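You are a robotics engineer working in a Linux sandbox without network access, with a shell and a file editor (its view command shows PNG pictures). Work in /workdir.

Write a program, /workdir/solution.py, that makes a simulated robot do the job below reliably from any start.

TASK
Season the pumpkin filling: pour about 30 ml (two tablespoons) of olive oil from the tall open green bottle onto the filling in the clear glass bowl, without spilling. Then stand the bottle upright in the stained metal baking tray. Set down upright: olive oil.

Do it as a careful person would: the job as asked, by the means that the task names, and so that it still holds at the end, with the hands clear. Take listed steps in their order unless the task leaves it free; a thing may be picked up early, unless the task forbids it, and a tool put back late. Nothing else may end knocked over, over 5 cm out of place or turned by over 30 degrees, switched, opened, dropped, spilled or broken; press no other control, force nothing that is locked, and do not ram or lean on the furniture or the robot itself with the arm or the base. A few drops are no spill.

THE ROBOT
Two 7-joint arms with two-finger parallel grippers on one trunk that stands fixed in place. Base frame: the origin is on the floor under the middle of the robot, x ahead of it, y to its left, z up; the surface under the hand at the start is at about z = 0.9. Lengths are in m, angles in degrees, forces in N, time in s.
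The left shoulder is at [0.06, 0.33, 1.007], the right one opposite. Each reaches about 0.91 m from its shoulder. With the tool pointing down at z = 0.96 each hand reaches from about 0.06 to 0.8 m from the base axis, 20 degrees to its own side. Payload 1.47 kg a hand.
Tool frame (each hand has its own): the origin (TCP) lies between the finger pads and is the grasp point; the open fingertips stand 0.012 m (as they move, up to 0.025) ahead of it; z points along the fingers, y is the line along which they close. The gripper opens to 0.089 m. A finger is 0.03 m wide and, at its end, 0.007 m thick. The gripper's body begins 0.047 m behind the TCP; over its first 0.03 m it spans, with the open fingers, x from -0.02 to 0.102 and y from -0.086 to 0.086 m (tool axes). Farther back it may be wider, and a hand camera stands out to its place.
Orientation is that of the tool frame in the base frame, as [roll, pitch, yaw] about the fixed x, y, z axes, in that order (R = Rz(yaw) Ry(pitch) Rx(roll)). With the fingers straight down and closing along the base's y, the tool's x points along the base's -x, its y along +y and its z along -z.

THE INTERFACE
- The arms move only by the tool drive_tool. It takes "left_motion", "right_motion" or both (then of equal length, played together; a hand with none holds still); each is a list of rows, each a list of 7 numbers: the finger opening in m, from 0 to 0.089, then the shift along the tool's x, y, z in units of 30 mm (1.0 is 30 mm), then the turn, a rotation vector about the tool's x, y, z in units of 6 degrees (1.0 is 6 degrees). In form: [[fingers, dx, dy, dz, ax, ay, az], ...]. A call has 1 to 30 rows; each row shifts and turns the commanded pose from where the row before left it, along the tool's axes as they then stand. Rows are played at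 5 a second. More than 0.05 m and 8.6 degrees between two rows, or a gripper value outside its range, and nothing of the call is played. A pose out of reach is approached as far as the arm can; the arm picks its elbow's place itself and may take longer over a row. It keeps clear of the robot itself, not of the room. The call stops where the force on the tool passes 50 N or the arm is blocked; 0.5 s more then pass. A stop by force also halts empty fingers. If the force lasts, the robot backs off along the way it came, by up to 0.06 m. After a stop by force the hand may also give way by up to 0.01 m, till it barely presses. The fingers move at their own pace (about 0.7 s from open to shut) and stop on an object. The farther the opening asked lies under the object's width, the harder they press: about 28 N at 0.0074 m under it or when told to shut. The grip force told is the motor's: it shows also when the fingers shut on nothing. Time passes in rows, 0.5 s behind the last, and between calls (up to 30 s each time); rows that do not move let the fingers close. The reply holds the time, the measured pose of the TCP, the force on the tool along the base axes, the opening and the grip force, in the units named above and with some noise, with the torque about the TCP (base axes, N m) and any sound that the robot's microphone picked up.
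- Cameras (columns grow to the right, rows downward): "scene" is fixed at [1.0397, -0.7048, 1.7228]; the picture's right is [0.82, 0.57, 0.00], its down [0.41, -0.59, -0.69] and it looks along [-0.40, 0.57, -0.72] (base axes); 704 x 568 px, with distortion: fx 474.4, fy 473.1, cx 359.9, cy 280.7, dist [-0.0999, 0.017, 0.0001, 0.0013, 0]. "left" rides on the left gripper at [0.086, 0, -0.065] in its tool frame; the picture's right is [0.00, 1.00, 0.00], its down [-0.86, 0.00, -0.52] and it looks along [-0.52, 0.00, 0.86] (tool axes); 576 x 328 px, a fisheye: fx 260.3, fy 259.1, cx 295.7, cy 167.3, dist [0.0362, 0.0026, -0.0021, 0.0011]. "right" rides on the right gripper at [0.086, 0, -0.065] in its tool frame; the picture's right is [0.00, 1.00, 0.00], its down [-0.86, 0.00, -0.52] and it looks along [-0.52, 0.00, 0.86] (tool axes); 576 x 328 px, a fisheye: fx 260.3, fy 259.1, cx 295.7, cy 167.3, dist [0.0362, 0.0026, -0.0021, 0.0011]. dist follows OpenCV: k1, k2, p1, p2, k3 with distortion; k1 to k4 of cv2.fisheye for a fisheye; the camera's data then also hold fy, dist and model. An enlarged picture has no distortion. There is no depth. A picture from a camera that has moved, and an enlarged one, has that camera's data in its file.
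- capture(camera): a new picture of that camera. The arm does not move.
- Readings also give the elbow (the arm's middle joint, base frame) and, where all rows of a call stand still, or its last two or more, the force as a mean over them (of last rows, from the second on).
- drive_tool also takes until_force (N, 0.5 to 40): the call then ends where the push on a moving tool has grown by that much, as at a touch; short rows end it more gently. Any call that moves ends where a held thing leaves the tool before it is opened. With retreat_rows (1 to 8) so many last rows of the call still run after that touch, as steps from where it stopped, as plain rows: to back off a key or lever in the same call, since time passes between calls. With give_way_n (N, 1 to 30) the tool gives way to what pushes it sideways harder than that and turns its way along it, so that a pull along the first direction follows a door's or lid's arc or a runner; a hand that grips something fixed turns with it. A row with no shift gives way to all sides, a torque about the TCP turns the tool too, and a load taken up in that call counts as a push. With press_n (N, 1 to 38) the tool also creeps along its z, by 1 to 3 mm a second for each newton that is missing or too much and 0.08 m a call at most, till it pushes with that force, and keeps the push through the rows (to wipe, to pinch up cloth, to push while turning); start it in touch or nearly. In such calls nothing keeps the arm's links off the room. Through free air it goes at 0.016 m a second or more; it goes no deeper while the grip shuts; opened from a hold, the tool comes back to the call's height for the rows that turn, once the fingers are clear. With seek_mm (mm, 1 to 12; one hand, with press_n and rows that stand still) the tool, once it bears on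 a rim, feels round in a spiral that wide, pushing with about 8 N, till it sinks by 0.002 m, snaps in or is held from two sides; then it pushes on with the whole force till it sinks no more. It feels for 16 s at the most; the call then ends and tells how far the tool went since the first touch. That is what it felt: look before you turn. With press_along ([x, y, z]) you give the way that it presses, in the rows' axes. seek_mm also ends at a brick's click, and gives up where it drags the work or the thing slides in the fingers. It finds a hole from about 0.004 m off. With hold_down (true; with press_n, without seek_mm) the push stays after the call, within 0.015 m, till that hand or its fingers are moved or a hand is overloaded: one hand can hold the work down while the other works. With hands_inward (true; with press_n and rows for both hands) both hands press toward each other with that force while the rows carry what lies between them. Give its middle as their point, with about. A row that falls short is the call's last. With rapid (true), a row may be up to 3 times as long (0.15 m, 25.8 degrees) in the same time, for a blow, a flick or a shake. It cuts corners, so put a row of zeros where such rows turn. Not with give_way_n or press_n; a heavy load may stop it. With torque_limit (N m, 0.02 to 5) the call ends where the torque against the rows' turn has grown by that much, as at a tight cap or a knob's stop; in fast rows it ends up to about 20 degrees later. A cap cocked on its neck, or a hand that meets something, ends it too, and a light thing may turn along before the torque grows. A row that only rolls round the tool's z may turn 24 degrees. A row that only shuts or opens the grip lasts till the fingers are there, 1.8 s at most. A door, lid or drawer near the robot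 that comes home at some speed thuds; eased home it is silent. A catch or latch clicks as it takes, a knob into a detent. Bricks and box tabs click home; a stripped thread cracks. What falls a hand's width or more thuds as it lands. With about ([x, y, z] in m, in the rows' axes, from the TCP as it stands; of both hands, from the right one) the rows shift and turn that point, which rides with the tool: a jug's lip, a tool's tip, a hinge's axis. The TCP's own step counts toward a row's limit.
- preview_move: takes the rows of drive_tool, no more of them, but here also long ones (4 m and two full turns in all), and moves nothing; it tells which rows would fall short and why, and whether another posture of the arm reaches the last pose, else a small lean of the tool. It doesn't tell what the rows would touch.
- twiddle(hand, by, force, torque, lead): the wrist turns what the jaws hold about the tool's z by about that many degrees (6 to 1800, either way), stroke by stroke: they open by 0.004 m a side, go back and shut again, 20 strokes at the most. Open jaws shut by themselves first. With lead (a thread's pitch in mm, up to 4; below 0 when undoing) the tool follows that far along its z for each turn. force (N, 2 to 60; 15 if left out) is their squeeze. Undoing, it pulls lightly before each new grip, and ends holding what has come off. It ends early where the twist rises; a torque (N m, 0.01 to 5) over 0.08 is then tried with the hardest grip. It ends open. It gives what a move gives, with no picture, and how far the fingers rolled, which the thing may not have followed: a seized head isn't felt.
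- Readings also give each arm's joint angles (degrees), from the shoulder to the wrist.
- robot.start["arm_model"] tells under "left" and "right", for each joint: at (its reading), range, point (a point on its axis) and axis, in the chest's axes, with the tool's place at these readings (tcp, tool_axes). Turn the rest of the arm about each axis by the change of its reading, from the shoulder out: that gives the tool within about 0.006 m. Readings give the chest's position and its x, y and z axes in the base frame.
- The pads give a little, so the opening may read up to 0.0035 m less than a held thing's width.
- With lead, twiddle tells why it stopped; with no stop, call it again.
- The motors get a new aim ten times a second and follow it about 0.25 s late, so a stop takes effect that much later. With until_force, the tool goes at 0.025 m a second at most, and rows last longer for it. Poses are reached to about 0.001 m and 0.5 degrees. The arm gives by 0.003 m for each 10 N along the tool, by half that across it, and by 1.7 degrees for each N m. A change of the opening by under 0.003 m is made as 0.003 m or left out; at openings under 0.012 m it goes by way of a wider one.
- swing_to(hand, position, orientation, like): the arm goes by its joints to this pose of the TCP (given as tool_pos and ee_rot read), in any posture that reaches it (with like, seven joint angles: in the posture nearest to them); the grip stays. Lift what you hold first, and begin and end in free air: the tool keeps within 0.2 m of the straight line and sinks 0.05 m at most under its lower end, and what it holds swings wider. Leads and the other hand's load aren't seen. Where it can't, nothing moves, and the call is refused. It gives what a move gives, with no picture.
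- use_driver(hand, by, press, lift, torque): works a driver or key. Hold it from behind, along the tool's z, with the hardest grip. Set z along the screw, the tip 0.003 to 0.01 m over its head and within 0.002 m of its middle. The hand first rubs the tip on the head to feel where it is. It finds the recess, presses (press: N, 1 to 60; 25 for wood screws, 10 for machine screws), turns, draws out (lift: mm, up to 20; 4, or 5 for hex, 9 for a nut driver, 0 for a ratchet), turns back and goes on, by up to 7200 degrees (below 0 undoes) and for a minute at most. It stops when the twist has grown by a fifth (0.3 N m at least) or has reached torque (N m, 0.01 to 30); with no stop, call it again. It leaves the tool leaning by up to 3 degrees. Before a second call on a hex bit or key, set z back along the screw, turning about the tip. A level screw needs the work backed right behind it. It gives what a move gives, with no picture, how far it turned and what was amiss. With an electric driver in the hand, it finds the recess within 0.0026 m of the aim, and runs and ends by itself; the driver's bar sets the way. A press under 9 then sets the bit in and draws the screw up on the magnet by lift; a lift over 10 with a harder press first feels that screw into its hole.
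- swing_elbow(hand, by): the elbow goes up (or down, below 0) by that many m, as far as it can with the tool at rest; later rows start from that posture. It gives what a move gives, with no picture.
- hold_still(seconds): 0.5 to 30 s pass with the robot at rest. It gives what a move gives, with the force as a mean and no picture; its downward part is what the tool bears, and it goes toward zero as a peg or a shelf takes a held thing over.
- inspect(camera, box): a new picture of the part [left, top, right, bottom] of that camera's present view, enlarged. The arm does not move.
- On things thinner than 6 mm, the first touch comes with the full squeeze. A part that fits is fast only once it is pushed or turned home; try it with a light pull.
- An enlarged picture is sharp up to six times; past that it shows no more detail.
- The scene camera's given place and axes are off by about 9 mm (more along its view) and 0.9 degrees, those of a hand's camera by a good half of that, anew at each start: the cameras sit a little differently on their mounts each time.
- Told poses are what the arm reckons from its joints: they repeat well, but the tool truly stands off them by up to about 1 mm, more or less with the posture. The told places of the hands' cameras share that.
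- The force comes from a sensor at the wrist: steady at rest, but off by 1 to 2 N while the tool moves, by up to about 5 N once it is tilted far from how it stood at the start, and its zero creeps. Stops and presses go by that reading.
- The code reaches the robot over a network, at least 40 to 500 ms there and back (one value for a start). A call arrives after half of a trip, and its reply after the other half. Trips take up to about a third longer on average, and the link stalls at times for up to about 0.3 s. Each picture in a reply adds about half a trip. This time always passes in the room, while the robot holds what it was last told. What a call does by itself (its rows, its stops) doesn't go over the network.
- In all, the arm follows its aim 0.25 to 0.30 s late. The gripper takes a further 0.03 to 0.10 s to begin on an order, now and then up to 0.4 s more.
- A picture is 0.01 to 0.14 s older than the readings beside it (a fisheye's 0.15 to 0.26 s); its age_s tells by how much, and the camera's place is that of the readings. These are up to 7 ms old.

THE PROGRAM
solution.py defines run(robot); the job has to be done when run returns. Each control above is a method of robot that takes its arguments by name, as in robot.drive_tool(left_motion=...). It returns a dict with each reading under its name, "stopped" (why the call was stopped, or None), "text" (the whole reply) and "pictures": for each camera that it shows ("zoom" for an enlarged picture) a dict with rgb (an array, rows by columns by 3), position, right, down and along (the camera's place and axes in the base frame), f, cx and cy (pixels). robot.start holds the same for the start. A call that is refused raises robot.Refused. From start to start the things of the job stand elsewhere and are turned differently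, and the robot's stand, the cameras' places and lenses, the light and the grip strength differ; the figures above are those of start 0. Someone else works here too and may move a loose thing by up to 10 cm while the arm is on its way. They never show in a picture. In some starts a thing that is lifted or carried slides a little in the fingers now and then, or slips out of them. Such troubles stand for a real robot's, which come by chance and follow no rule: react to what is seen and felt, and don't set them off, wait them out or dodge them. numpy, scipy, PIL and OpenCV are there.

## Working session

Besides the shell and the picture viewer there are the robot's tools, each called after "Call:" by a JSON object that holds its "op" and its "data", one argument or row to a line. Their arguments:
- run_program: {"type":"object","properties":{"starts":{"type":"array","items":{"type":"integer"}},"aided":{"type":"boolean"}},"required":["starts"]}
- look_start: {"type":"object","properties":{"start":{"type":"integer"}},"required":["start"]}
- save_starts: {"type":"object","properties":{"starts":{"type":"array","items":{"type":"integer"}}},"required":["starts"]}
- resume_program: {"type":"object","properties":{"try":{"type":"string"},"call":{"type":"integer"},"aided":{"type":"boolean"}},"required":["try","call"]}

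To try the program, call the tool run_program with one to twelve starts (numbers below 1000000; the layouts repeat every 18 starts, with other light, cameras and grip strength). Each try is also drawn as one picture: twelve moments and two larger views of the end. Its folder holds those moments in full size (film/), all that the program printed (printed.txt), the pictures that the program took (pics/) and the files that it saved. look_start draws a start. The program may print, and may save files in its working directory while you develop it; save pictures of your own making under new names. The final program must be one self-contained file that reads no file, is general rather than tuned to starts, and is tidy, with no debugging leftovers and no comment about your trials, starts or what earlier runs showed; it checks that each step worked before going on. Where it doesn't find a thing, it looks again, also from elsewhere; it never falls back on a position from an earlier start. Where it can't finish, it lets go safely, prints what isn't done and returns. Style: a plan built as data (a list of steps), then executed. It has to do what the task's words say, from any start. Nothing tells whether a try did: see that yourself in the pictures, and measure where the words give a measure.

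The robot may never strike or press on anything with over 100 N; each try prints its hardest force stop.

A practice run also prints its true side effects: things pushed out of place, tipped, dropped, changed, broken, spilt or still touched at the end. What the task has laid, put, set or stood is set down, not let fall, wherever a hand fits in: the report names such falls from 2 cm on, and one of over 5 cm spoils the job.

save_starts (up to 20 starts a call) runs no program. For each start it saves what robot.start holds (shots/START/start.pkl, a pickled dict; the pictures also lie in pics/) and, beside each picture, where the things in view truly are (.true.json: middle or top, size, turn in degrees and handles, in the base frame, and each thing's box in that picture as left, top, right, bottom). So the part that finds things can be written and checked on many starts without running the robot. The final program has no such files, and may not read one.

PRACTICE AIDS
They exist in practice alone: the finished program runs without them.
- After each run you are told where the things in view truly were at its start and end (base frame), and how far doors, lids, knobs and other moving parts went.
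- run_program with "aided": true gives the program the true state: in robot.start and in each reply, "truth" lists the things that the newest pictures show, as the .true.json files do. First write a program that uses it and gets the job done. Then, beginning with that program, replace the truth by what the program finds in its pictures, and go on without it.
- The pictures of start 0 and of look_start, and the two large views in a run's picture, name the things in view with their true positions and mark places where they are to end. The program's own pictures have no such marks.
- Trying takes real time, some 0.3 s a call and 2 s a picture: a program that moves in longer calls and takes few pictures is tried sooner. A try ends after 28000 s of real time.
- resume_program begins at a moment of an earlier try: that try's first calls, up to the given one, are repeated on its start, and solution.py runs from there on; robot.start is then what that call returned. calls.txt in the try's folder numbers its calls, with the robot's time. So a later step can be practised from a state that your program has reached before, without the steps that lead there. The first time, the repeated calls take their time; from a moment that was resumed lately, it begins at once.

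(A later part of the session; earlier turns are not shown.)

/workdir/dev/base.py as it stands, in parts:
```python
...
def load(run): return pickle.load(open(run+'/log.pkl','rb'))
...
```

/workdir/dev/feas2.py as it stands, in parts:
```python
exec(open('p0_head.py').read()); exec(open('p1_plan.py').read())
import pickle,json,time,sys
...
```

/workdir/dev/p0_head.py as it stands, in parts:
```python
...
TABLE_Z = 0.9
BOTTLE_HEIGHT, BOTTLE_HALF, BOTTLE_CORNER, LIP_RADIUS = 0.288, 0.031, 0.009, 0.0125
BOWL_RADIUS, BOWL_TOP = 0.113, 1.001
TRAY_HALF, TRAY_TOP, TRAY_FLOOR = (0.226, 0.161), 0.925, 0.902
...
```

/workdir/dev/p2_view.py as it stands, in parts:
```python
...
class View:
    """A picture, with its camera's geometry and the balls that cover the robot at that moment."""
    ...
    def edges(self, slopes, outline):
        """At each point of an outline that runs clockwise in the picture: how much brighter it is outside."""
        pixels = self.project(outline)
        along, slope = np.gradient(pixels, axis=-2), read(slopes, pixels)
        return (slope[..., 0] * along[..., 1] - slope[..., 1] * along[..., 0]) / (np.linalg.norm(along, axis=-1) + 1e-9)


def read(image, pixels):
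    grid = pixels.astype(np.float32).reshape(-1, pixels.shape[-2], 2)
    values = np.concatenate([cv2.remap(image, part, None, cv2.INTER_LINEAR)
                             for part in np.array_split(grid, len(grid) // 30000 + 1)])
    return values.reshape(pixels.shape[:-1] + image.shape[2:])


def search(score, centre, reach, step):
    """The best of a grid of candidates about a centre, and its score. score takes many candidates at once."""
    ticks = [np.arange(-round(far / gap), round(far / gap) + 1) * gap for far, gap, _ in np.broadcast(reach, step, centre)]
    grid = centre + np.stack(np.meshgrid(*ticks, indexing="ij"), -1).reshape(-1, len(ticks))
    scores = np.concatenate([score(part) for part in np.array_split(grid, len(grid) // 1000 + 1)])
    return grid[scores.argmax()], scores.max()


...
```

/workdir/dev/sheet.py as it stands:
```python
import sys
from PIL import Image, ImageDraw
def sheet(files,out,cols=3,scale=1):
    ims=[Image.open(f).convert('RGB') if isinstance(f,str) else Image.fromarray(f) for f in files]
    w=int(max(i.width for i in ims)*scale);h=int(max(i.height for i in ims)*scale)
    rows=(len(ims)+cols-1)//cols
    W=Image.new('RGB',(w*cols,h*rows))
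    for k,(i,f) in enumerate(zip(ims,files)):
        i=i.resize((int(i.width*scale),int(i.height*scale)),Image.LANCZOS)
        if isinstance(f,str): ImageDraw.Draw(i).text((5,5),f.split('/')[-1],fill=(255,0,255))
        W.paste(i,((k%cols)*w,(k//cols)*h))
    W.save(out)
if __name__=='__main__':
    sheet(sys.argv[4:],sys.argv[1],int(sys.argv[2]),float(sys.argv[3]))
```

View /workdir/pics/t1.png

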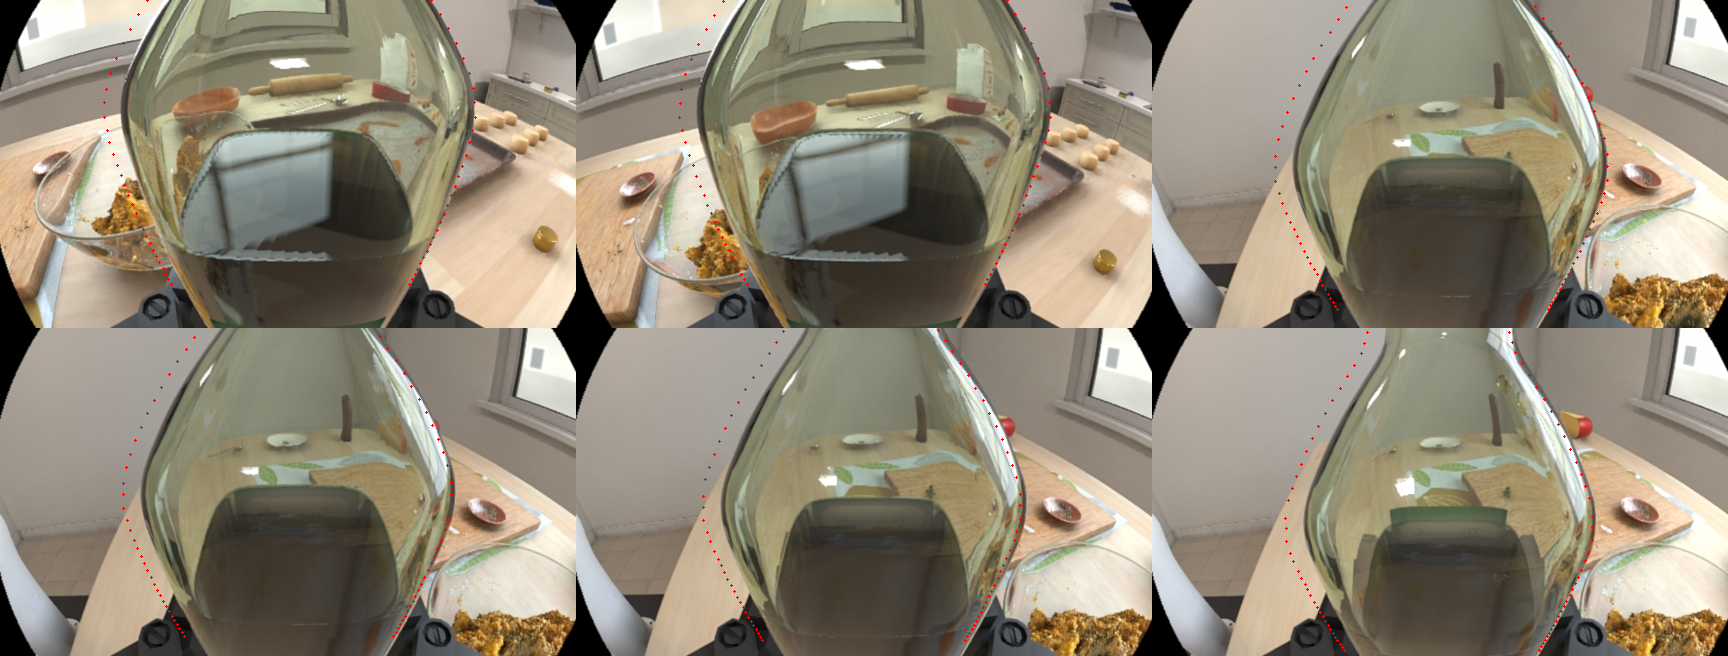

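```bash
cd /workdir/dev && python - <<'E'
s=open('p0_head.py').read()
s=s.replace('''BOTTLE_HEIGHT, BOTTLE_HALF, BOTTLE_CORNER, LIP_RADIUS = 0.288, 0.031, 0.009, 0.0125
''','''BOTTLE_HEIGHT, BOTTLE_HALF, BOTTLE_CORNER = 0.288, 0.031, 0.0135
SHOULDER_HEIGHTS = np.linspace(0.19, 0.23, 9)
SHOULDER_WIDTHS = np.array([1.0, 0.985, 0.914, 0.769, 0.611, 0.438, 0.251, 0.082, 0.0])
''')
open('p0_head.py','w').write(s)
E
cat > p4_gauge.py <<'E'


# ---------------------------------------------------------------- the bottle in the hand

def flat_half(heights):
    """Half the width of the bottle's flat faces; its sections are squares with rounded corners."""
    return (BOTTLE_HALF - BOTTLE_CORNER) * np.interp(heights, SHOULDER_HEIGHTS, SHOULDER_WIDTHS)


def shoulder_outline(eyes):
    """The bottle's left and right edge, as offsets (tool axes) from eyes that are given from its bottom's middle."""
    heights = np.stack([np.arange(0.16, 0.245, 0.0015)] * 2)
    heights[1] = heights[1, ::-1]
    side, flat = np.array([[-1.0], [1.0]]), flat_half(heights)
    eye_up, eye_side, eye_ahead = eyes.T[:, :, None, None]
    aside, ahead = side * flat - eye_side, -flat - eye_ahead
    taper = 1.35 * (flat_half(heights + 0.001) - flat_half(heights - 0.001)) / 0.002
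    bearing = np.arctan2(aside, ahead) + side * np.arcsin((BOTTLE_CORNER + taper * (eye_up - heights)) / np.hypot(aside, ahead))
    return np.stack([heights - eye_up, aside + side * BOTTLE_CORNER * np.cos(bearing),
                     ahead - side * BOTTLE_CORNER * np.sin(bearing)], -1)


def fit_shoulder(view, axes, guess, reach):
    """Where the camera is, seen from the held bottle, and how well the bottle's outline shows there."""
    eye = guess
    for blur, span, step in ((2.0, reach, (0.001, 0.0005, 0.0005)), (1.2, 0.001, 0.0002)):
        slopes = view.slopes(blur)

        def score(eyes):
            sides = np.tanh(view.edges(slopes, view.eye + shoulder_outline(eyes) @ axes.T) / CLIP).mean(2)
            return sides.mean(1) * (1-MINW) + sides.min(1) * MINW

        eye, sharpness = search(score, eye, span, step)
    return eye, sharpness
CLIP=0.05; MINW=0.3
E
cat > t3.py <<'E'
exec(open('base.py').read())
D=pickle.load(open('inhand.pkl','rb'))
CLIP=float(sys.argv[1]); MINW=float(sys.argv[2]); last=None; errs=[]
t0=time.time()
for d in D:
    v=View(d['pic']); held=0.144-d['rel'][0]
    if d['run']!=last or d['tag']==['grip_bottle']:
        nom=np.array([held+0.086,0,-0.065])+d['off']
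        e,s=fit_shoulder(v,d['pose'][1],nom,(0.004,0.005,0.006)); e0,h0,ec=e,held,e
        if len(sys.argv)>3: print('\n',d['run'],((e-nom)*1000).round(1),round(s,2),end=' | ')
    else:
        e,s=fit_shoulder(v,d['pose'][1],np.r_[e0[0]+0.025,e0[1:]],(0.03,0.0015,0.0015))
        err=(e-e0-[held-h0,0,0])*1000; errs.append(err)
        if len(sys.argv)>3: print(f'{(held-h0)*1000:.0f}:{err[0]:.1f},{err[1]:.1f},{err[2]:.1f}({s:.2f})',end=' ')
    last=d['run']; d['eye']=e
print('\n',np.abs(errs).mean(0).round(2),np.abs(errs).max(0).round(2),time.time()-t0)
pickle.dump(D,open('inhand2.pkl','wb'))
E
python t3.py 0.03 0.3; python t3.py 0.08 0.3;  python t3.py 0.05 0.3 v
```

```text
 [10.    0.69  0.73] [55.   2.5  2.5] 9.02991795539856

 [2.79 0.46 0.6 ] [52.2  1.9  2.5] 9.121638536453247

 003/4 [ 0.2  0.8 -6. ] 0.5 | 24:10.7,-0.5,1.6(0.61) 29:0.3,-1.5,2.5(0.79) 
 005/58 [-1.4  1.  -0.7] 0.68 | -0:0.1,0.0,0.0(0.68) -0:0.3,0.2,0.0(0.67) -1:0.7,0.2,0.0(0.67) -0:0.2,0.2,0.0(0.67) -0:0.3,0.0,0.0(0.66) -1:0.5,0.2,0.0(0.67) -1:0.4,0.2,0.0(0.66) -0:0.3,0.2,0.0(0.66) -0:0.4,0.1,0.1(0.66) -0:0.1,0.0,0.0(0.67) -1:0.6,0.2,0.0(0.68) -0:0.3,0.0,0.0(0.68) 0:-0.1,0.2,0.0(0.67) -0:0.2,0.2,0.0(0.67) 0:-0.1,0.2,0.0(0.68) 
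 006/18 [ 1.   1.1 -4.4] 0.55 | -0:52.2,-1.4,0.7(0.55) 0:-0.2,-1.9,2.5(0.69) 0:0.2,-1.7,2.5(0.71) 1:-0.2,-1.7,2.5(0.70) 1:-0.2,-1.7,2.5(0.72) 
 006/19 [-2.4 -0.2 -0.2] 0.42 | 0:-0.1,0.2,0.2(0.49) 7:-0.0,0.5,-0.5(0.57) 6:0.7,0.7,-0.5(0.55) 6:0.9,0.5,-0.3(0.57) 6:0.3,0.7,-0.5(0.54) 
 006/20 [-1.2  0.8 -0.5] 0.52 | 42:1.0,0.2,-1.9(0.58) 
 006/20 [-1.2  0.8 -0.3] 0.51 | 45:2.0,-0.2,-2.5(0.54) 
 006/20 [-1.2  0.8 -0.6] 0.52 | -0:0.3,-0.2,0.0(0.51) -0:35.3,1.7,1.1(0.45) 4:0.3,0.5,0.2(0.49) 7:0.6,0.7,-0.1(0.51) 19:-0.0,0.6,-0.7(0.57) 
 006/21 [ 0.4  1.3 -1.9] 0.59 | 1:-0.5,0.3,0.3(0.59) -0:0.2,0.0,0.4(0.60) 6:0.1,-0.3,0.2(0.68) 10:0.1,0.0,0.0(0.69) 10:-0.1,0.0,0.0(0.67) 
 006/23 [-2.   1.2 -2.2] 0.52 | -0:49.0,-0.2,-2.1(0.60) 0:0.4,1.3,-1.7(0.47) 0:1.7,2.1,-1.3(0.46) -0:2.1,2.3,-1.5(0.47) 0:0.3,1.5,-1.7(0.46) 
 006/24 [-1.  -1.7 -0.5] 0.52 | 0:-0.3,-0.2,-0.2(0.52) 0:0.7,0.0,0.4(0.40) 0:40.3,1.1,-1.9(0.38) -0:37.8,0.9,-1.9(0.43) -0:45.4,0.9,-2.3(0.47) 
 006/25 [-0.4  0.  -3.3] 0.65 | 1:-0.7,0.2,-0.2(0.61) 0:-0.2,0.0,0.1(0.64) 1:-1.0,0.3,-0.1(0.63) 0:-0.2,0.2,0.1(0.63) 0:-0.3,0.3,0.0(0.64) 
 006/26 [-0.6 -1.3 -3. ] 0.47 | -0:36.8,0.2,-1.9(0.45) 12:-0.2,-0.1,-0.6(0.58) 12:1.2,1.5,-2.5(0.46) 15:1.5,1.3,-2.5(0.41) 19:-0.5,-0.1,-0.9(0.63) 
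 006/28 [-1.4 -1.7 -0.8] 0.49 | -0:0.6,0.0,0.2(0.49) 0:0.8,0.0,-0.2(0.48) -0:1.3,0.0,-0.2(0.47) -0:1.5,0.0,-0.3(0.47) 1:0.6,-0.2,-0.1(0.47) 
 006/29 [-0.2  2.  -0.3] 0.5 | -0:0.3,-0.3,-0.3(0.55) 1:-0.5,-0.7,-0.5(0.51) 1:-0.9,-0.7,-0.7(0.49) 1:-0.7,-0.7,-0.7(0.46) 0:-0.4,-0.7,-0.7(0.46) 
 006/30 [-3.  -0.5 -2.3] 0.6 | 0:-0.2,-0.8,0.0(0.57) -0:-0.2,-0.6,-0.3(0.57) -0:5.4,1.3,-2.3(0.52) -0:6.0,1.3,-1.9(0.53) 0:5.6,1.5,-2.1(0.53) 
 [4.82 0.59 0.79] [52.2  2.3  2.5] 9.185214519500732
```

```bash
cd /workdir/dev; ls -la; cat p0_head.py
```

```text
total 98948
drwxr-xr-x 2 agent agent     4096 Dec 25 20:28 .
drwxr-xr-x 7 agent agent     4096 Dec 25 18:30 ..
-rw-r--r-- 1 agent agent     3309 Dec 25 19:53 aid1.py
-rw-r--r-- 1 agent agent     2174 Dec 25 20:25 base.py
-rw-r--r-- 1 agent agent      245 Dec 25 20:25 cache_003_start4_mounts.pkl
-rw-r--r-- 1 agent agent      245 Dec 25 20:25 cache_005_start58_mounts.pkl
-rw-r--r-- 1 agent agent      245 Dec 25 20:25 cache_006_start18_mounts.pkl
-rw-r--r-- 1 agent agent      245 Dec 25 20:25 cache_006_start19_mounts.pkl
-rw-r--r-- 1 agent agent      245 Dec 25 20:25 cache_006_start20_mounts.pkl
-rw-r--r-- 1 agent agent      245 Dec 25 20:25 cache_006_start21_mounts.pkl
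-rw-r--r-- 1 agent agent      245 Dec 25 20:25 cache_006_start23_mounts.pkl
-rw-r--r-- 1 agent agent      245 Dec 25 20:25 cache_006_start24_mounts.pkl
-rw-r--r-- 1 agent agent      245 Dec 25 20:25 cache_006_start25_mounts.pkl
-rw-r--r-- 1 agent agent      245 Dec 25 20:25 cache_006_start26_mounts.pkl
-rw-r--r-- 1 agent agent      245 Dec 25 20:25 cache_006_start28_mounts.pkl
-rw-r--r-- 1 agent agent      245 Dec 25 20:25 cache_006_start29_mounts.pkl
-rw-r--r-- 1 agent agent      245 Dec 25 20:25 cache_006_start30_mounts.pkl
-rw-r--r-- 1 agent agent     2763 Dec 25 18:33 e1.py
-rw-r--r-- 1 agent agent     1946 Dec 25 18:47 e2.py
-rw-r--r-- 1 agent agent     2859 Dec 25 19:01 e3.py
-rw-r--r-- 1 agent agent      849 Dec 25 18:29 feas.py
-rw-r--r-- 1 agent agent     1453 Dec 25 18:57 feas2.py
-rw-r--r-- 1 agent agent      868 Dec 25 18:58 feas3.py
-rw-r--r-- 1 agent agent     1417 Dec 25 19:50 feas4.py
-rw-r--r-- 1 agent agent     1037 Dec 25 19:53 feas5.py
-rw-r--r-- 1 agent agent     2344 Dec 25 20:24 fing.pkl
-rw-r--r-- 1 agent agent     2195 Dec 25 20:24 fing.py
-rw-r--r-- 1 agent agent      586 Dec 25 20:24 fing2.py
-rw-r--r-- 1 agent agent      884 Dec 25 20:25 hand_data.py
-rw-r--r-- 1 agent agent      969 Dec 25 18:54 ikfit.py
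-rw-r--r-- 1 agent agent 50534241 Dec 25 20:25 inhand.pkl
-rw-r--r-- 1 agent agent 50539263 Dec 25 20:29 inhand2.pkl
-rw-r--r-- 1 agent agent     2090 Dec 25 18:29 kin.py
-rw-r--r-- 1 agent agent     3634 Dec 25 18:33 lib.py
-rw-r--r-- 1 agent agent      914 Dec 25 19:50 onset.py
-rw-r--r-- 1 agent agent     3695 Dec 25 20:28 p0_head.py
-rw-r--r-- 1 agent agent    14672 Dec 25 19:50 p1_plan.py
-rw-r--r-- 1 agent agent     5036 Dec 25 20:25 p2_view.py
-rw-r--r-- 1 agent agent     1710 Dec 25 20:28 p4_gauge.py
-rw-r--r-- 1 agent agent    16374 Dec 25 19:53 p5_job.py
-rw-r--r-- 1 agent agent      210 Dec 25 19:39 pick.py
-rw-r--r-- 1 agent agent     1008 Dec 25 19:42 prof.py
-rw-r--r-- 1 agent agent      548 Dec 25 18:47 rel.py
-rw-r--r-- 1 agent agent      707 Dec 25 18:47 sheet.py
-rw-r--r-- 1 agent agent     4324 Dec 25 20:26 sil.pkl
-rw-r--r-- 1 agent agent     2757 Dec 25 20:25 sil.py
-rw-r--r-- 1 agent agent     5466 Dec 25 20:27 sil2.pkl
-rw-r--r-- 1 agent agent     3390 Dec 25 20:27 sil2.py
-rw-r--r-- 1 agent agent     1614 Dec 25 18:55 spheres.py
-rw-r--r-- 1 agent agent      215 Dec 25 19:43 t1.py
-rw-r--r-- 1 agent agent      601 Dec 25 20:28 t2.py
-rw-r--r-- 1 agent agent      917 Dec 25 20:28 t3.py
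-rw-r--r-- 1 agent agent      860 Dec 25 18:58 topview.py
"""Pour about 30 ml of olive oil onto the filling, then stand the bottle in the baking tray."""
import itertools
import warnings
from dataclasses import dataclass, replace

import cv2
import numpy as np
from scipy.ndimage import gaussian_filter1d
from scipy.optimize import minimize
from scipy.spatial.transform import Rotation

# The things (m). Heights on the bottle count from its bottom.
TABLE_Z = 0.9
BOTTLE_HEIGHT, BOTTLE_HALF, BOTTLE_CORNER = 0.288, 0.031, 0.0135
SHOULDER_HEIGHTS = np.linspace(0.19, 0.23, 9)
SHOULDER_WIDTHS = np.array([1.0, 0.985, 0.914, 0.769, 0.611, 0.438, 0.251, 0.082, 0.0])
BOWL_RADIUS, BOWL_TOP = 0.113, 1.001
TRAY_HALF, TRAY_TOP, TRAY_FLOOR = (0.226, 0.161), 0.925, 0.902
CLUTTER_TOP = 0.93

# How the bottle is handled (m).
GRIP_HEIGHT = 0.125
STANDOFF = 0.10
HOVER_PITCH = 25.0
GRASP_TIERS = ((STANDOFF, (0,), 0.3), (0.075, (0,), 0.2), (0.075, (7, -7), 0.1), (0.075, (14, -14), 0.0))
CARRY_GAP = 0.045
OPEN, SHUT = 0.089, 0.0

LIFT_SLIDE, CARRY_SLIDE = 0.012, 0.03
BOWL_MOVED = 0.02
LEAST_WEIGHT = 3.5
MOST_SETBACKS = 10

# The pour (ml).
POUR_ML, POUR_SLACK = 30.0, 3.5
FIRST_SHARE = 0.7
ML_PER_DEGREE = 11.0
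DWELL_ROWS = 4
MOST_PULSES = 10

# The robot.
WATCH_HEIGHT = 1.31
WATCH_POSTS = (((0.25, 0.42, 1.38), (0.48, -0.05, 0.95)), ((0.45, 0.48, 1.36), (0.42, -0.05, 0.95)))
ROW_SHIFT, ROW_TURN, ROWS_A_CALL = 0.03, np.radians(6), 30
HANDS = ("right", "left")
CAMERAS = ("scene",) + HANDS
CAMERA_PLACE = np.array([0.086, 0.0, -0.065])
CAMERA_AXES = Rotation.from_matrix([[0, 1, 0], [-0.856, 0, -0.517], [-0.517, 0, 0.856]]).as_matrix()
UP = np.array([0.0, 0.0, 1.0])


class Trouble(Exception):
    """A step did not work out."""


# ---------------------------------------------------------------- geometry

def unit(v):
    return np.asarray(v, float) / np.linalg.norm(v)


def heading(azimuth):
    return np.array([np.cos(np.radians(azimuth)), np.sin(np.radians(azimuth)), 0.0])


def wrap(angle, period=360.0):
    return (angle + period / 2) % period - period / 2


def at(xy, z):
    return np.array([xy[0], xy[1], z])


def turn(vector):
    return cv2.Rodrigues(np.asarray(vector, float))[0]


def turn_between(first, second):
    """Rotation vector (base axes) that takes one orientation to another."""
    return Rotation.from_matrix(second @ first.T).as_rotvec()


def level_hand(azimuth, roll=0.0):
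    """Tool axes with the fingers level along an azimuth, the camera on top, then rolled."""
    z = heading(azimuth)
    return np.column_stack([UP, np.cross(z, UP), z]) @ turn([0, 0, np.radians(roll)])


def azimuth_of(axes):
    return np.degrees(np.arctan2(axes[1, 2], axes[0, 2]))


def alike(first, second, distance, angle):
    """Whether two poses lie within a distance and an angle of each other."""
    turned = np.degrees(np.linalg.norm(turn_between(first[1], second[1])))
    return np.linalg.norm(first[0] - second[0]) < distance and turned < angle


def well_inside(tray, place, margin):
    """Whether a place lies at least a margin inside the tray's outer edge."""
    offset = at(place[:2] - tray[0], 0)
    return all(abs(offset @ heading(tray[1] + 90 * i)) < TRAY_HALF[i] - margin for i in (0, 1))


def line(start, goal, step=0.03, angle=8.0):
    """Evenly spaced poses from one pose (left out) to another."""
    shift, spin = goal[0] - start[0], turn_between(start[1], goal[1])
    count = int(np.ceil(max(np.linalg.norm(shift) / step, np.degrees(np.linalg.norm(spin)) / angle, 1e-6)))
    return [(start[0] + shift * t, turn(spin * t) @ start[1]) for t in np.arange(1, count + 1) / count]


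def through(start, goals, **spacing):
    return [pose for a, b in zip([start] + goals, goals) for pose in line(a, b, **spacing)]
```

```bash
cd /workdir/dev; cat p1_plan.py
```

```text
# ---------------------------------------------------------------- the arms' model

HAND_BALLS = np.array([
    [0, 0, -0.25, 0.05], [0, 0, -0.19, 0.045], [0, 0, -0.14, 0.045], [0, 0, -0.09, 0.045],
    [-0.045, 0, -0.085, 0.027], [0.05, 0, -0.10, 0.015], [0.086, 0, -0.068, 0.02],
    [0, 0.06, -0.055, 0.026], [0, -0.06, -0.055, 0.026], [0, 0.045, -0.005, 0.017], [0, -0.045, -0.005, 0.017]])
FINGER_BALLS = 5
MAST_XY, MAST_RADIUS = np.array([-0.08, 0.0]), 0.06


class ArmModel:
    """Kinematics of one arm, and balls that cover its links."""

    def __init__(self, start, hand):
        model = start["arm_model"][hand]
        chest, origin = np.array(start["chest axes"], float).T, np.array(start["chest position"], float)
        self.rest, self.range = np.radians(model["at"]), np.radians(model["range"])
        self.points = np.array(model["point"]) @ chest.T + origin
        self.axes = np.array([unit(chest @ axis) for axis in model["axis"]])
        self.cross = np.array([np.cross(np.eye(3), axis) for axis in self.axes])
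        self.tcp = chest @ model["tcp"] + origin
        self.tool = Rotation.from_matrix(chest @ np.array(model["tool_axes"]).T).as_matrix()
        self.shoulder = self.points[0]

    def forward(self, joints):
        """TCP, tool axes, and a point on and the direction of each joint's axis."""
        change = (joints - self.rest)[:, None, None]
        turns = np.eye(3) + np.sin(change) * self.cross + (1 - np.cos(change)) * (self.cross @ self.cross)
        rot, shift, points, axes = np.eye(3), np.zeros(3), np.empty((7, 3)), np.empty((7, 3))
        for i in range(7):
            points[i], axes[i] = rot @ self.points[i] + shift, rot @ self.axes[i]
            rot = rot @ turns[i]
            shift = points[i] - rot @ self.points[i]
        return rot @ self.tcp + shift, rot @ self.tool, points, axes

    def solve(self, pose, joints, rounds=8):
        """The joints that reach a pose by the least change, as the arm's own control does; or None."""
        for _ in range(rounds):
            tcp, tool, points, axes = self.forward(joints)
            error = np.concatenate([pose[0] - tcp, 0.3 * cv2.Rodrigues(pose[1] @ tool.T)[0][:, 0]])
            if error @ error < 1e-6:
                return joints
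            jacobian = np.vstack([np.cross(axes, tcp - points).T, 0.3 * axes.T])
            step = jacobian.T @ np.linalg.solve(jacobian @ jacobian.T + 1e-4 * np.eye(6), error)
            joints = np.clip(joints + step * min(1.0, 0.4 / np.abs(step).max()), *self.range.T)
        return None

    def postures(self, pose, joints):
        """Distinct ways to reach a pose, with the elbow and the wrist in various places."""
        found = []
        aim = pose[0] - 0.25 * pose[1][:, 2] - self.shoulder
        pan = np.arctan2(aim[1], aim[0]) * np.sign(self.axes[0, 2])
        for swivel, side in itertools.product((0.0, 0.6, -0.6, 1.1, -1.1), (1, -1)):
            seed = np.array([pan - swivel, 0.3 * abs(swivel), swivel, 2.0, 1.7 * side, 1.2, -2.3 * side])
            for guess in ([joints] if not found and swivel == 0 and side == 1 else []) + [seed]:
                q = self.solve(pose, guess, rounds=25)
                if q is not None and all(np.abs(q - other).max() > 0.25 for other in found):
                    found.append(q)
        return found

    def balls(self, joints):
        """Centres and radii: three for the upper arm, three for the elbow, then forearm and hand."""
        tcp, tool, points, axes = self.forward(joints)
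        shoulder, top, elbow, wrist = points[1:5]
        fore = axes[4] * np.sign(axes[4] @ (wrist - elbow))
        bend = wrist - 0.3425 * fore
        links = [(shoulder + 0.04 * axes[1], 0.085), (0.6 * shoulder + 0.4 * top + 0.03 * axes[1], 0.08),
                 (0.25 * shoulder + 0.75 * top, 0.06),
                 (elbow, 0.06), (elbow - 0.07 * axes[3], 0.055), (bend - 0.04 * axes[3] + 0.03 * fore, 0.06),
                 (bend + 0.12 * fore, 0.05), (bend + 0.19 * fore + 0.01 * axes[5], 0.05),
                 (wrist - 0.08 * fore + 0.055 * axes[5], 0.045), (wrist + 0.055 * axes[5], 0.045), (wrist, 0.05)]
        centres = np.vstack([[centre for centre, _ in links], tcp + HAND_BALLS[:, :3] @ tool.T])
        return centres, np.concatenate([[radius for _, radius in links], HAND_BALLS[:, 3]])


def post_gap(centres, radii, xy, radius, top):
    """Distance of balls from an upright cylinder."""
    aside = np.linalg.norm(centres[:, :2] - xy, axis=1) - radius
    above = centres[:, 2] - top
    return np.hypot(np.maximum(aside, 0), np.maximum(above, 0)) + np.minimum(np.maximum(aside, above), 0) - radii


@dataclass(frozen=True)
class Room:
    """What an arm has to keep clear of."""
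    other: tuple
    bowl: np.ndarray = None
    bottle: np.ndarray = None
    leeway: float = 0.0
    grasping: bool = False
    held_at: float = None

    def gap(self, model, joints):
        centres, radii = model.balls(joints)
        own_base = post_gap(centres[8:], radii[8:], model.shoulder[:2], 0.07, model.shoulder[2])
        own_upper = np.linalg.norm(centres[8:, None] - centres[:3], axis=2) - radii[8:, None] - radii[:3]
        other = np.linalg.norm(centres[:, None] - self.other[0], axis=2) - radii[:, None] - self.other[1]
        floor = np.where(np.abs(centres[:, 1]) + radii > 0.68, TABLE_Z + 0.2, CLUTTER_TOP)
        gaps = [own_base.min(), own_upper.min(), other.min() - 0.02, (centres[:, 2] - radii - floor)[3:].min(),
                post_gap(centres, radii, MAST_XY, MAST_RADIUS, 2.0).min()]
        if self.bottle is not None:
            count = len(radii) - (FINGER_BALLS + 3 if self.grasping else 0)
            gaps.append(post_gap(centres, radii, self.bottle, 0.04, TABLE_Z + 0.22)[:count].min())
            gaps.append(post_gap(centres, radii, self.bottle, 0.017 + self.leeway, TABLE_Z + BOTTLE_HEIGHT)[:count].min())
        if self.bowl is not None:
            gaps.append(post_gap(centres, radii, self.bowl, BOWL_RADIUS, BOWL_TOP).min())
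        if self.bowl is not None and self.held_at is not None:
            tcp, tool = model.forward(joints)[:2]
            along = np.array([0.03, 0.07, 0.11, 0.15, 0.19, 0.27]) - self.held_at
            held = tcp + along[:, None] * tool[:, 0]
            gaps.append(post_gap(held, np.array([0.036] * 5 + [0.018]), self.bowl, BOWL_RADIUS, BOWL_TOP).min())
        return min(gaps)


def slack(model, room, joints):
    """How comfortable a posture is: 1 is ample room, 0 is touching something or at a joint's end."""
    to_limit = np.minimum(joints - model.range[:, 0], model.range[:, 1] - joints).min()
    stretch = joints[3] - np.radians(28)
    return min(1.0, room.gap(model, joints) / 0.025, (to_limit - 0.03) / 0.2, stretch / 0.3)


def rehearse(model, room, joints, poses, need=0.0):
    """Follow poses on the model. Gives the least slack and the last joints; gives up at or below need."""
    least = 1.0
    for pose in poses:
        reached = model.solve(pose, joints)
        if reached is None or np.abs(reached - joints).max() > 0.6:
            return -1.0, joints
        joints = reached
        least = min(least, slack(model, room, joints))
        if least <= need:
            break
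    return least, joints


# ---------------------------------------------------------------- the motions of the job

def watch_pose(eye, target):
    """The hand's pose that puts its camera at eye, upright and looking at target."""
    along = unit(np.subtract(target, eye))
    right = unit(np.cross(along, UP))
    axes = np.column_stack([right, np.cross(along, right), along]) @ CAMERA_AXES
    return np.array(eye) - axes @ CAMERA_PLACE, axes


def grasp_poses(bottle, azimuth, standoff):
    """Above the bottle and looking down at it, just behind it, and round it."""
    axes = level_hand(azimuth)
    grasp = at(bottle, TABLE_Z + GRIP_HEIGHT)
    return [(grasp - (standoff + 0.02) * axes[:, 2] + 0.22 * UP, axes @ turn([0, -np.radians(HOVER_PITCH), 0])),
            (grasp - standoff * axes[:, 2], axes), (grasp, axes)]


def pour_pose(bowl, azimuth, way, tilt, held_at):
    """The hand's pose that tilts the bottle (way: +1 or -1 about the fingers) with its lip over the bowl."""
    axes = level_hand(azimuth, way * tilt)
    toward = way * level_hand(azimuth)[:, 1]
    back = np.interp(tilt, [0, 45, 70], [0.205, 0.205, 0.172])
    height = np.interp(tilt, [0, 15, 45, 70, 85], [CARRY_GAP, 0.05, 0.045, 0.03, 0.035])
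    pivot = at(bowl, TABLE_Z + GRIP_HEIGHT + height) - back * toward
    return pivot + (held_at - GRIP_HEIGHT) * axes[:, 0], axes


def carry_routes(start, goal, bowl, model):
    """Level ways between two poses: straight, or bowed away from the bowl or from the shoulder."""
    middle = (start[0] + goal[0]) / 2
    axes = turn(turn_between(start[1], goal[1]) / 2) @ start[1]
    away = [unit(at(middle[:2] - centre, 0)) for centre in (bowl, model.shoulder[:2])]
    return [[goal]] + [[(middle + shift, axes), goal] for shift in (0.07 * away[0], 0.1 * away[1], 0.14 * away[0])]


def best_route(model, room, joints, start, goal, need=0.0):
    best = (-1.0, joints, None)
    for route in carry_routes(start, goal, room.bowl, model):
        least, end = rehearse(model, room, joints, through(start, route, step=0.04, angle=12), max(need, best[0]))
        if least > max(need, best[0]):
            best = (least, end, route)
        if least > 0.8 or (best[2] is None and least < 0 and model.solve(goal, end, rounds=20) is None):
            break
    return best


def plan_set_down(model, room, joints, tray, need=0.0, enough=0.85):
    """The best way to carry the bottle to the tray, lower it and draw back: (slack, route) or None."""
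    start, best = model.forward(joints)[:2], None
    centre, yaw = tray
    inward = heading(yaw) * np.sign(heading(yaw) @ at(model.shoulder[:2] - centre, 0))
    spots = [(0.0, centre)] + [(shift, centre + shift * inward[:2]) for shift in (0.05, 0.1)]
    swings = sorted(range(-120, 121, 20), key=abs)
    for (shift, spot), swing in itertools.product(spots, swings):
        axes = level_hand(azimuth_of(start[1]) + swing)
        down = at(spot, TRAY_FLOOR + room.held_at)
        above = (down + CARRY_GAP * UP, axes)
        floor = (best[0] if best else need) + 3 * shift
        if floor >= 1 or np.linalg.norm(down - 0.25 * axes[:, 2] - model.shoulder) > 0.72:
            continue
        least, q, route = best_route(model, room, joints, start, above, floor)
        if route is None:
            continue
        clear = (down - STANDOFF * axes[:, 2] + 0.02 * UP, axes)
        last, _ = rehearse(model, replace(room, held_at=None), q, through(above, [(down, axes), clear], step=0.05))
        if min(least, last) > floor:
            best = (min(least, last) - 3 * shift, route)
            if best[0] >= enough:
                break
    return best


def plan_pour(model, room, joints, tray, need=0.0, enough=0.8):
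    """The best place to pour from that also leads on to the tray: (slack, route, azimuth, way) or None."""
    start, best = model.forward(joints)[:2], None
    for swing, way in itertools.product(sorted(range(-160, 161, 20), key=abs), (1, -1)):
        azimuth = azimuth_of(start[1]) + swing
        station = pour_pose(room.bowl, azimuth, way, 0, room.held_at)
        floor = best[0] if best else need
        wrist = station[0] - 0.25 * station[1][:, 2]
        if station[0][0] > room.bowl[0] + 0.05 or np.linalg.norm(wrist - model.shoulder) > 0.68:
            continue
        least, q, route = best_route(model, room, joints, start, station, floor)
        if route is None:
            continue
        tilts = [pour_pose(room.bowl, azimuth, way, tilt, room.held_at) for tilt in (15, 30, 45, 60, 75, 92)]
        least = min(least, rehearse(model, room, q, tilts, floor)[0])
        onward = plan_set_down(model, room, q, tray, floor, min(least, enough)) if least > floor else None
        if onward:
            best = (min(least, onward[0]), route, azimuth, way)
            if best[0] >= enough:
                break
    return best


def rehearse_swing(model, room, start, goal):
    """The least slack on the straight way between two sets of joint angles."""
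    return min(slack(model, room, start + (goal - start) * t) for t in np.linspace(0.05, 1, 20))


def rehearse_entry(model, room, joints, near, grasp):
    """Follow the hand from behind the bottle round it and up with it."""
    lifted = (grasp[0] + CARRY_GAP * UP, grasp[1])
    return rehearse(model, replace(room, grasping=True), joints, through(near, [grasp, lifted], step=0.05))


@dataclass(frozen=True)
class Grasp:
    """From which side the bottle is taken, and the joints with which the hand hovers before it."""
    hand: str
    azimuth: float
    skew: float
    standoff: float
    hover: np.ndarray


def grasp_options(hand, model, room, joints, yaw, skew, standoff):
    """Each face and posture in which an arm can take the bottle: (slack, grasp, joints with the bottle lifted)."""
    for azimuth in wrap(yaw + skew + np.arange(4) * 90.0):
        hover, near, grasp = grasp_poses(room.bottle, azimuth, standoff)
        for q in model.postures(near, joints):
            rise, above = rehearse(model, room, q, [near] + line(near, hover, step=0.05))
            enter, lifted = rehearse_entry(model, room, q, near, grasp) if rise > 0 else (rise, q)
            if enter > 0:
                swing = rehearse_swing(model, replace(room, leeway=0.04), joints, above)
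                yield min(rise, enter, swing), Grasp(hand, azimuth, skew, standoff, above), lifted


def plan_grasp(models, joints, bottle, yaw, bowl, tray, liking):
    """The grasp, by either arm, that leaves the most room for the whole job; or None."""
    rooms = {hand: Room(models[other].balls(joints[other]), bowl, bottle) for hand, other in zip(HANDS, HANDS[::-1])}
    best, best_worth = None, 0.0
    for standoff, skews, enough in GRASP_TIERS:
        options = [option for hand in HANDS for skew in skews
                   for option in grasp_options(hand, models[hand], rooms[hand], joints[hand], yaw, skew, standoff)]
        for least, grasp, lifted in sorted(options, key=lambda option: -min(option[0], 0.8) * liking(option[1])):
            need = best_worth / liking(grasp)
            if min(least, 0.8) > need:
                room = replace(rooms[grasp.hand], bottle=None, held_at=GRIP_HEIGHT)
                pour = plan_pour(models[grasp.hand], room, lifted, tray, need, min(least, 0.8))
                if pour:
                    best, best_worth = grasp, min(least, pour[0], 0.8) * liking(grasp)
        if best_worth > enough:
            break
    return best
```

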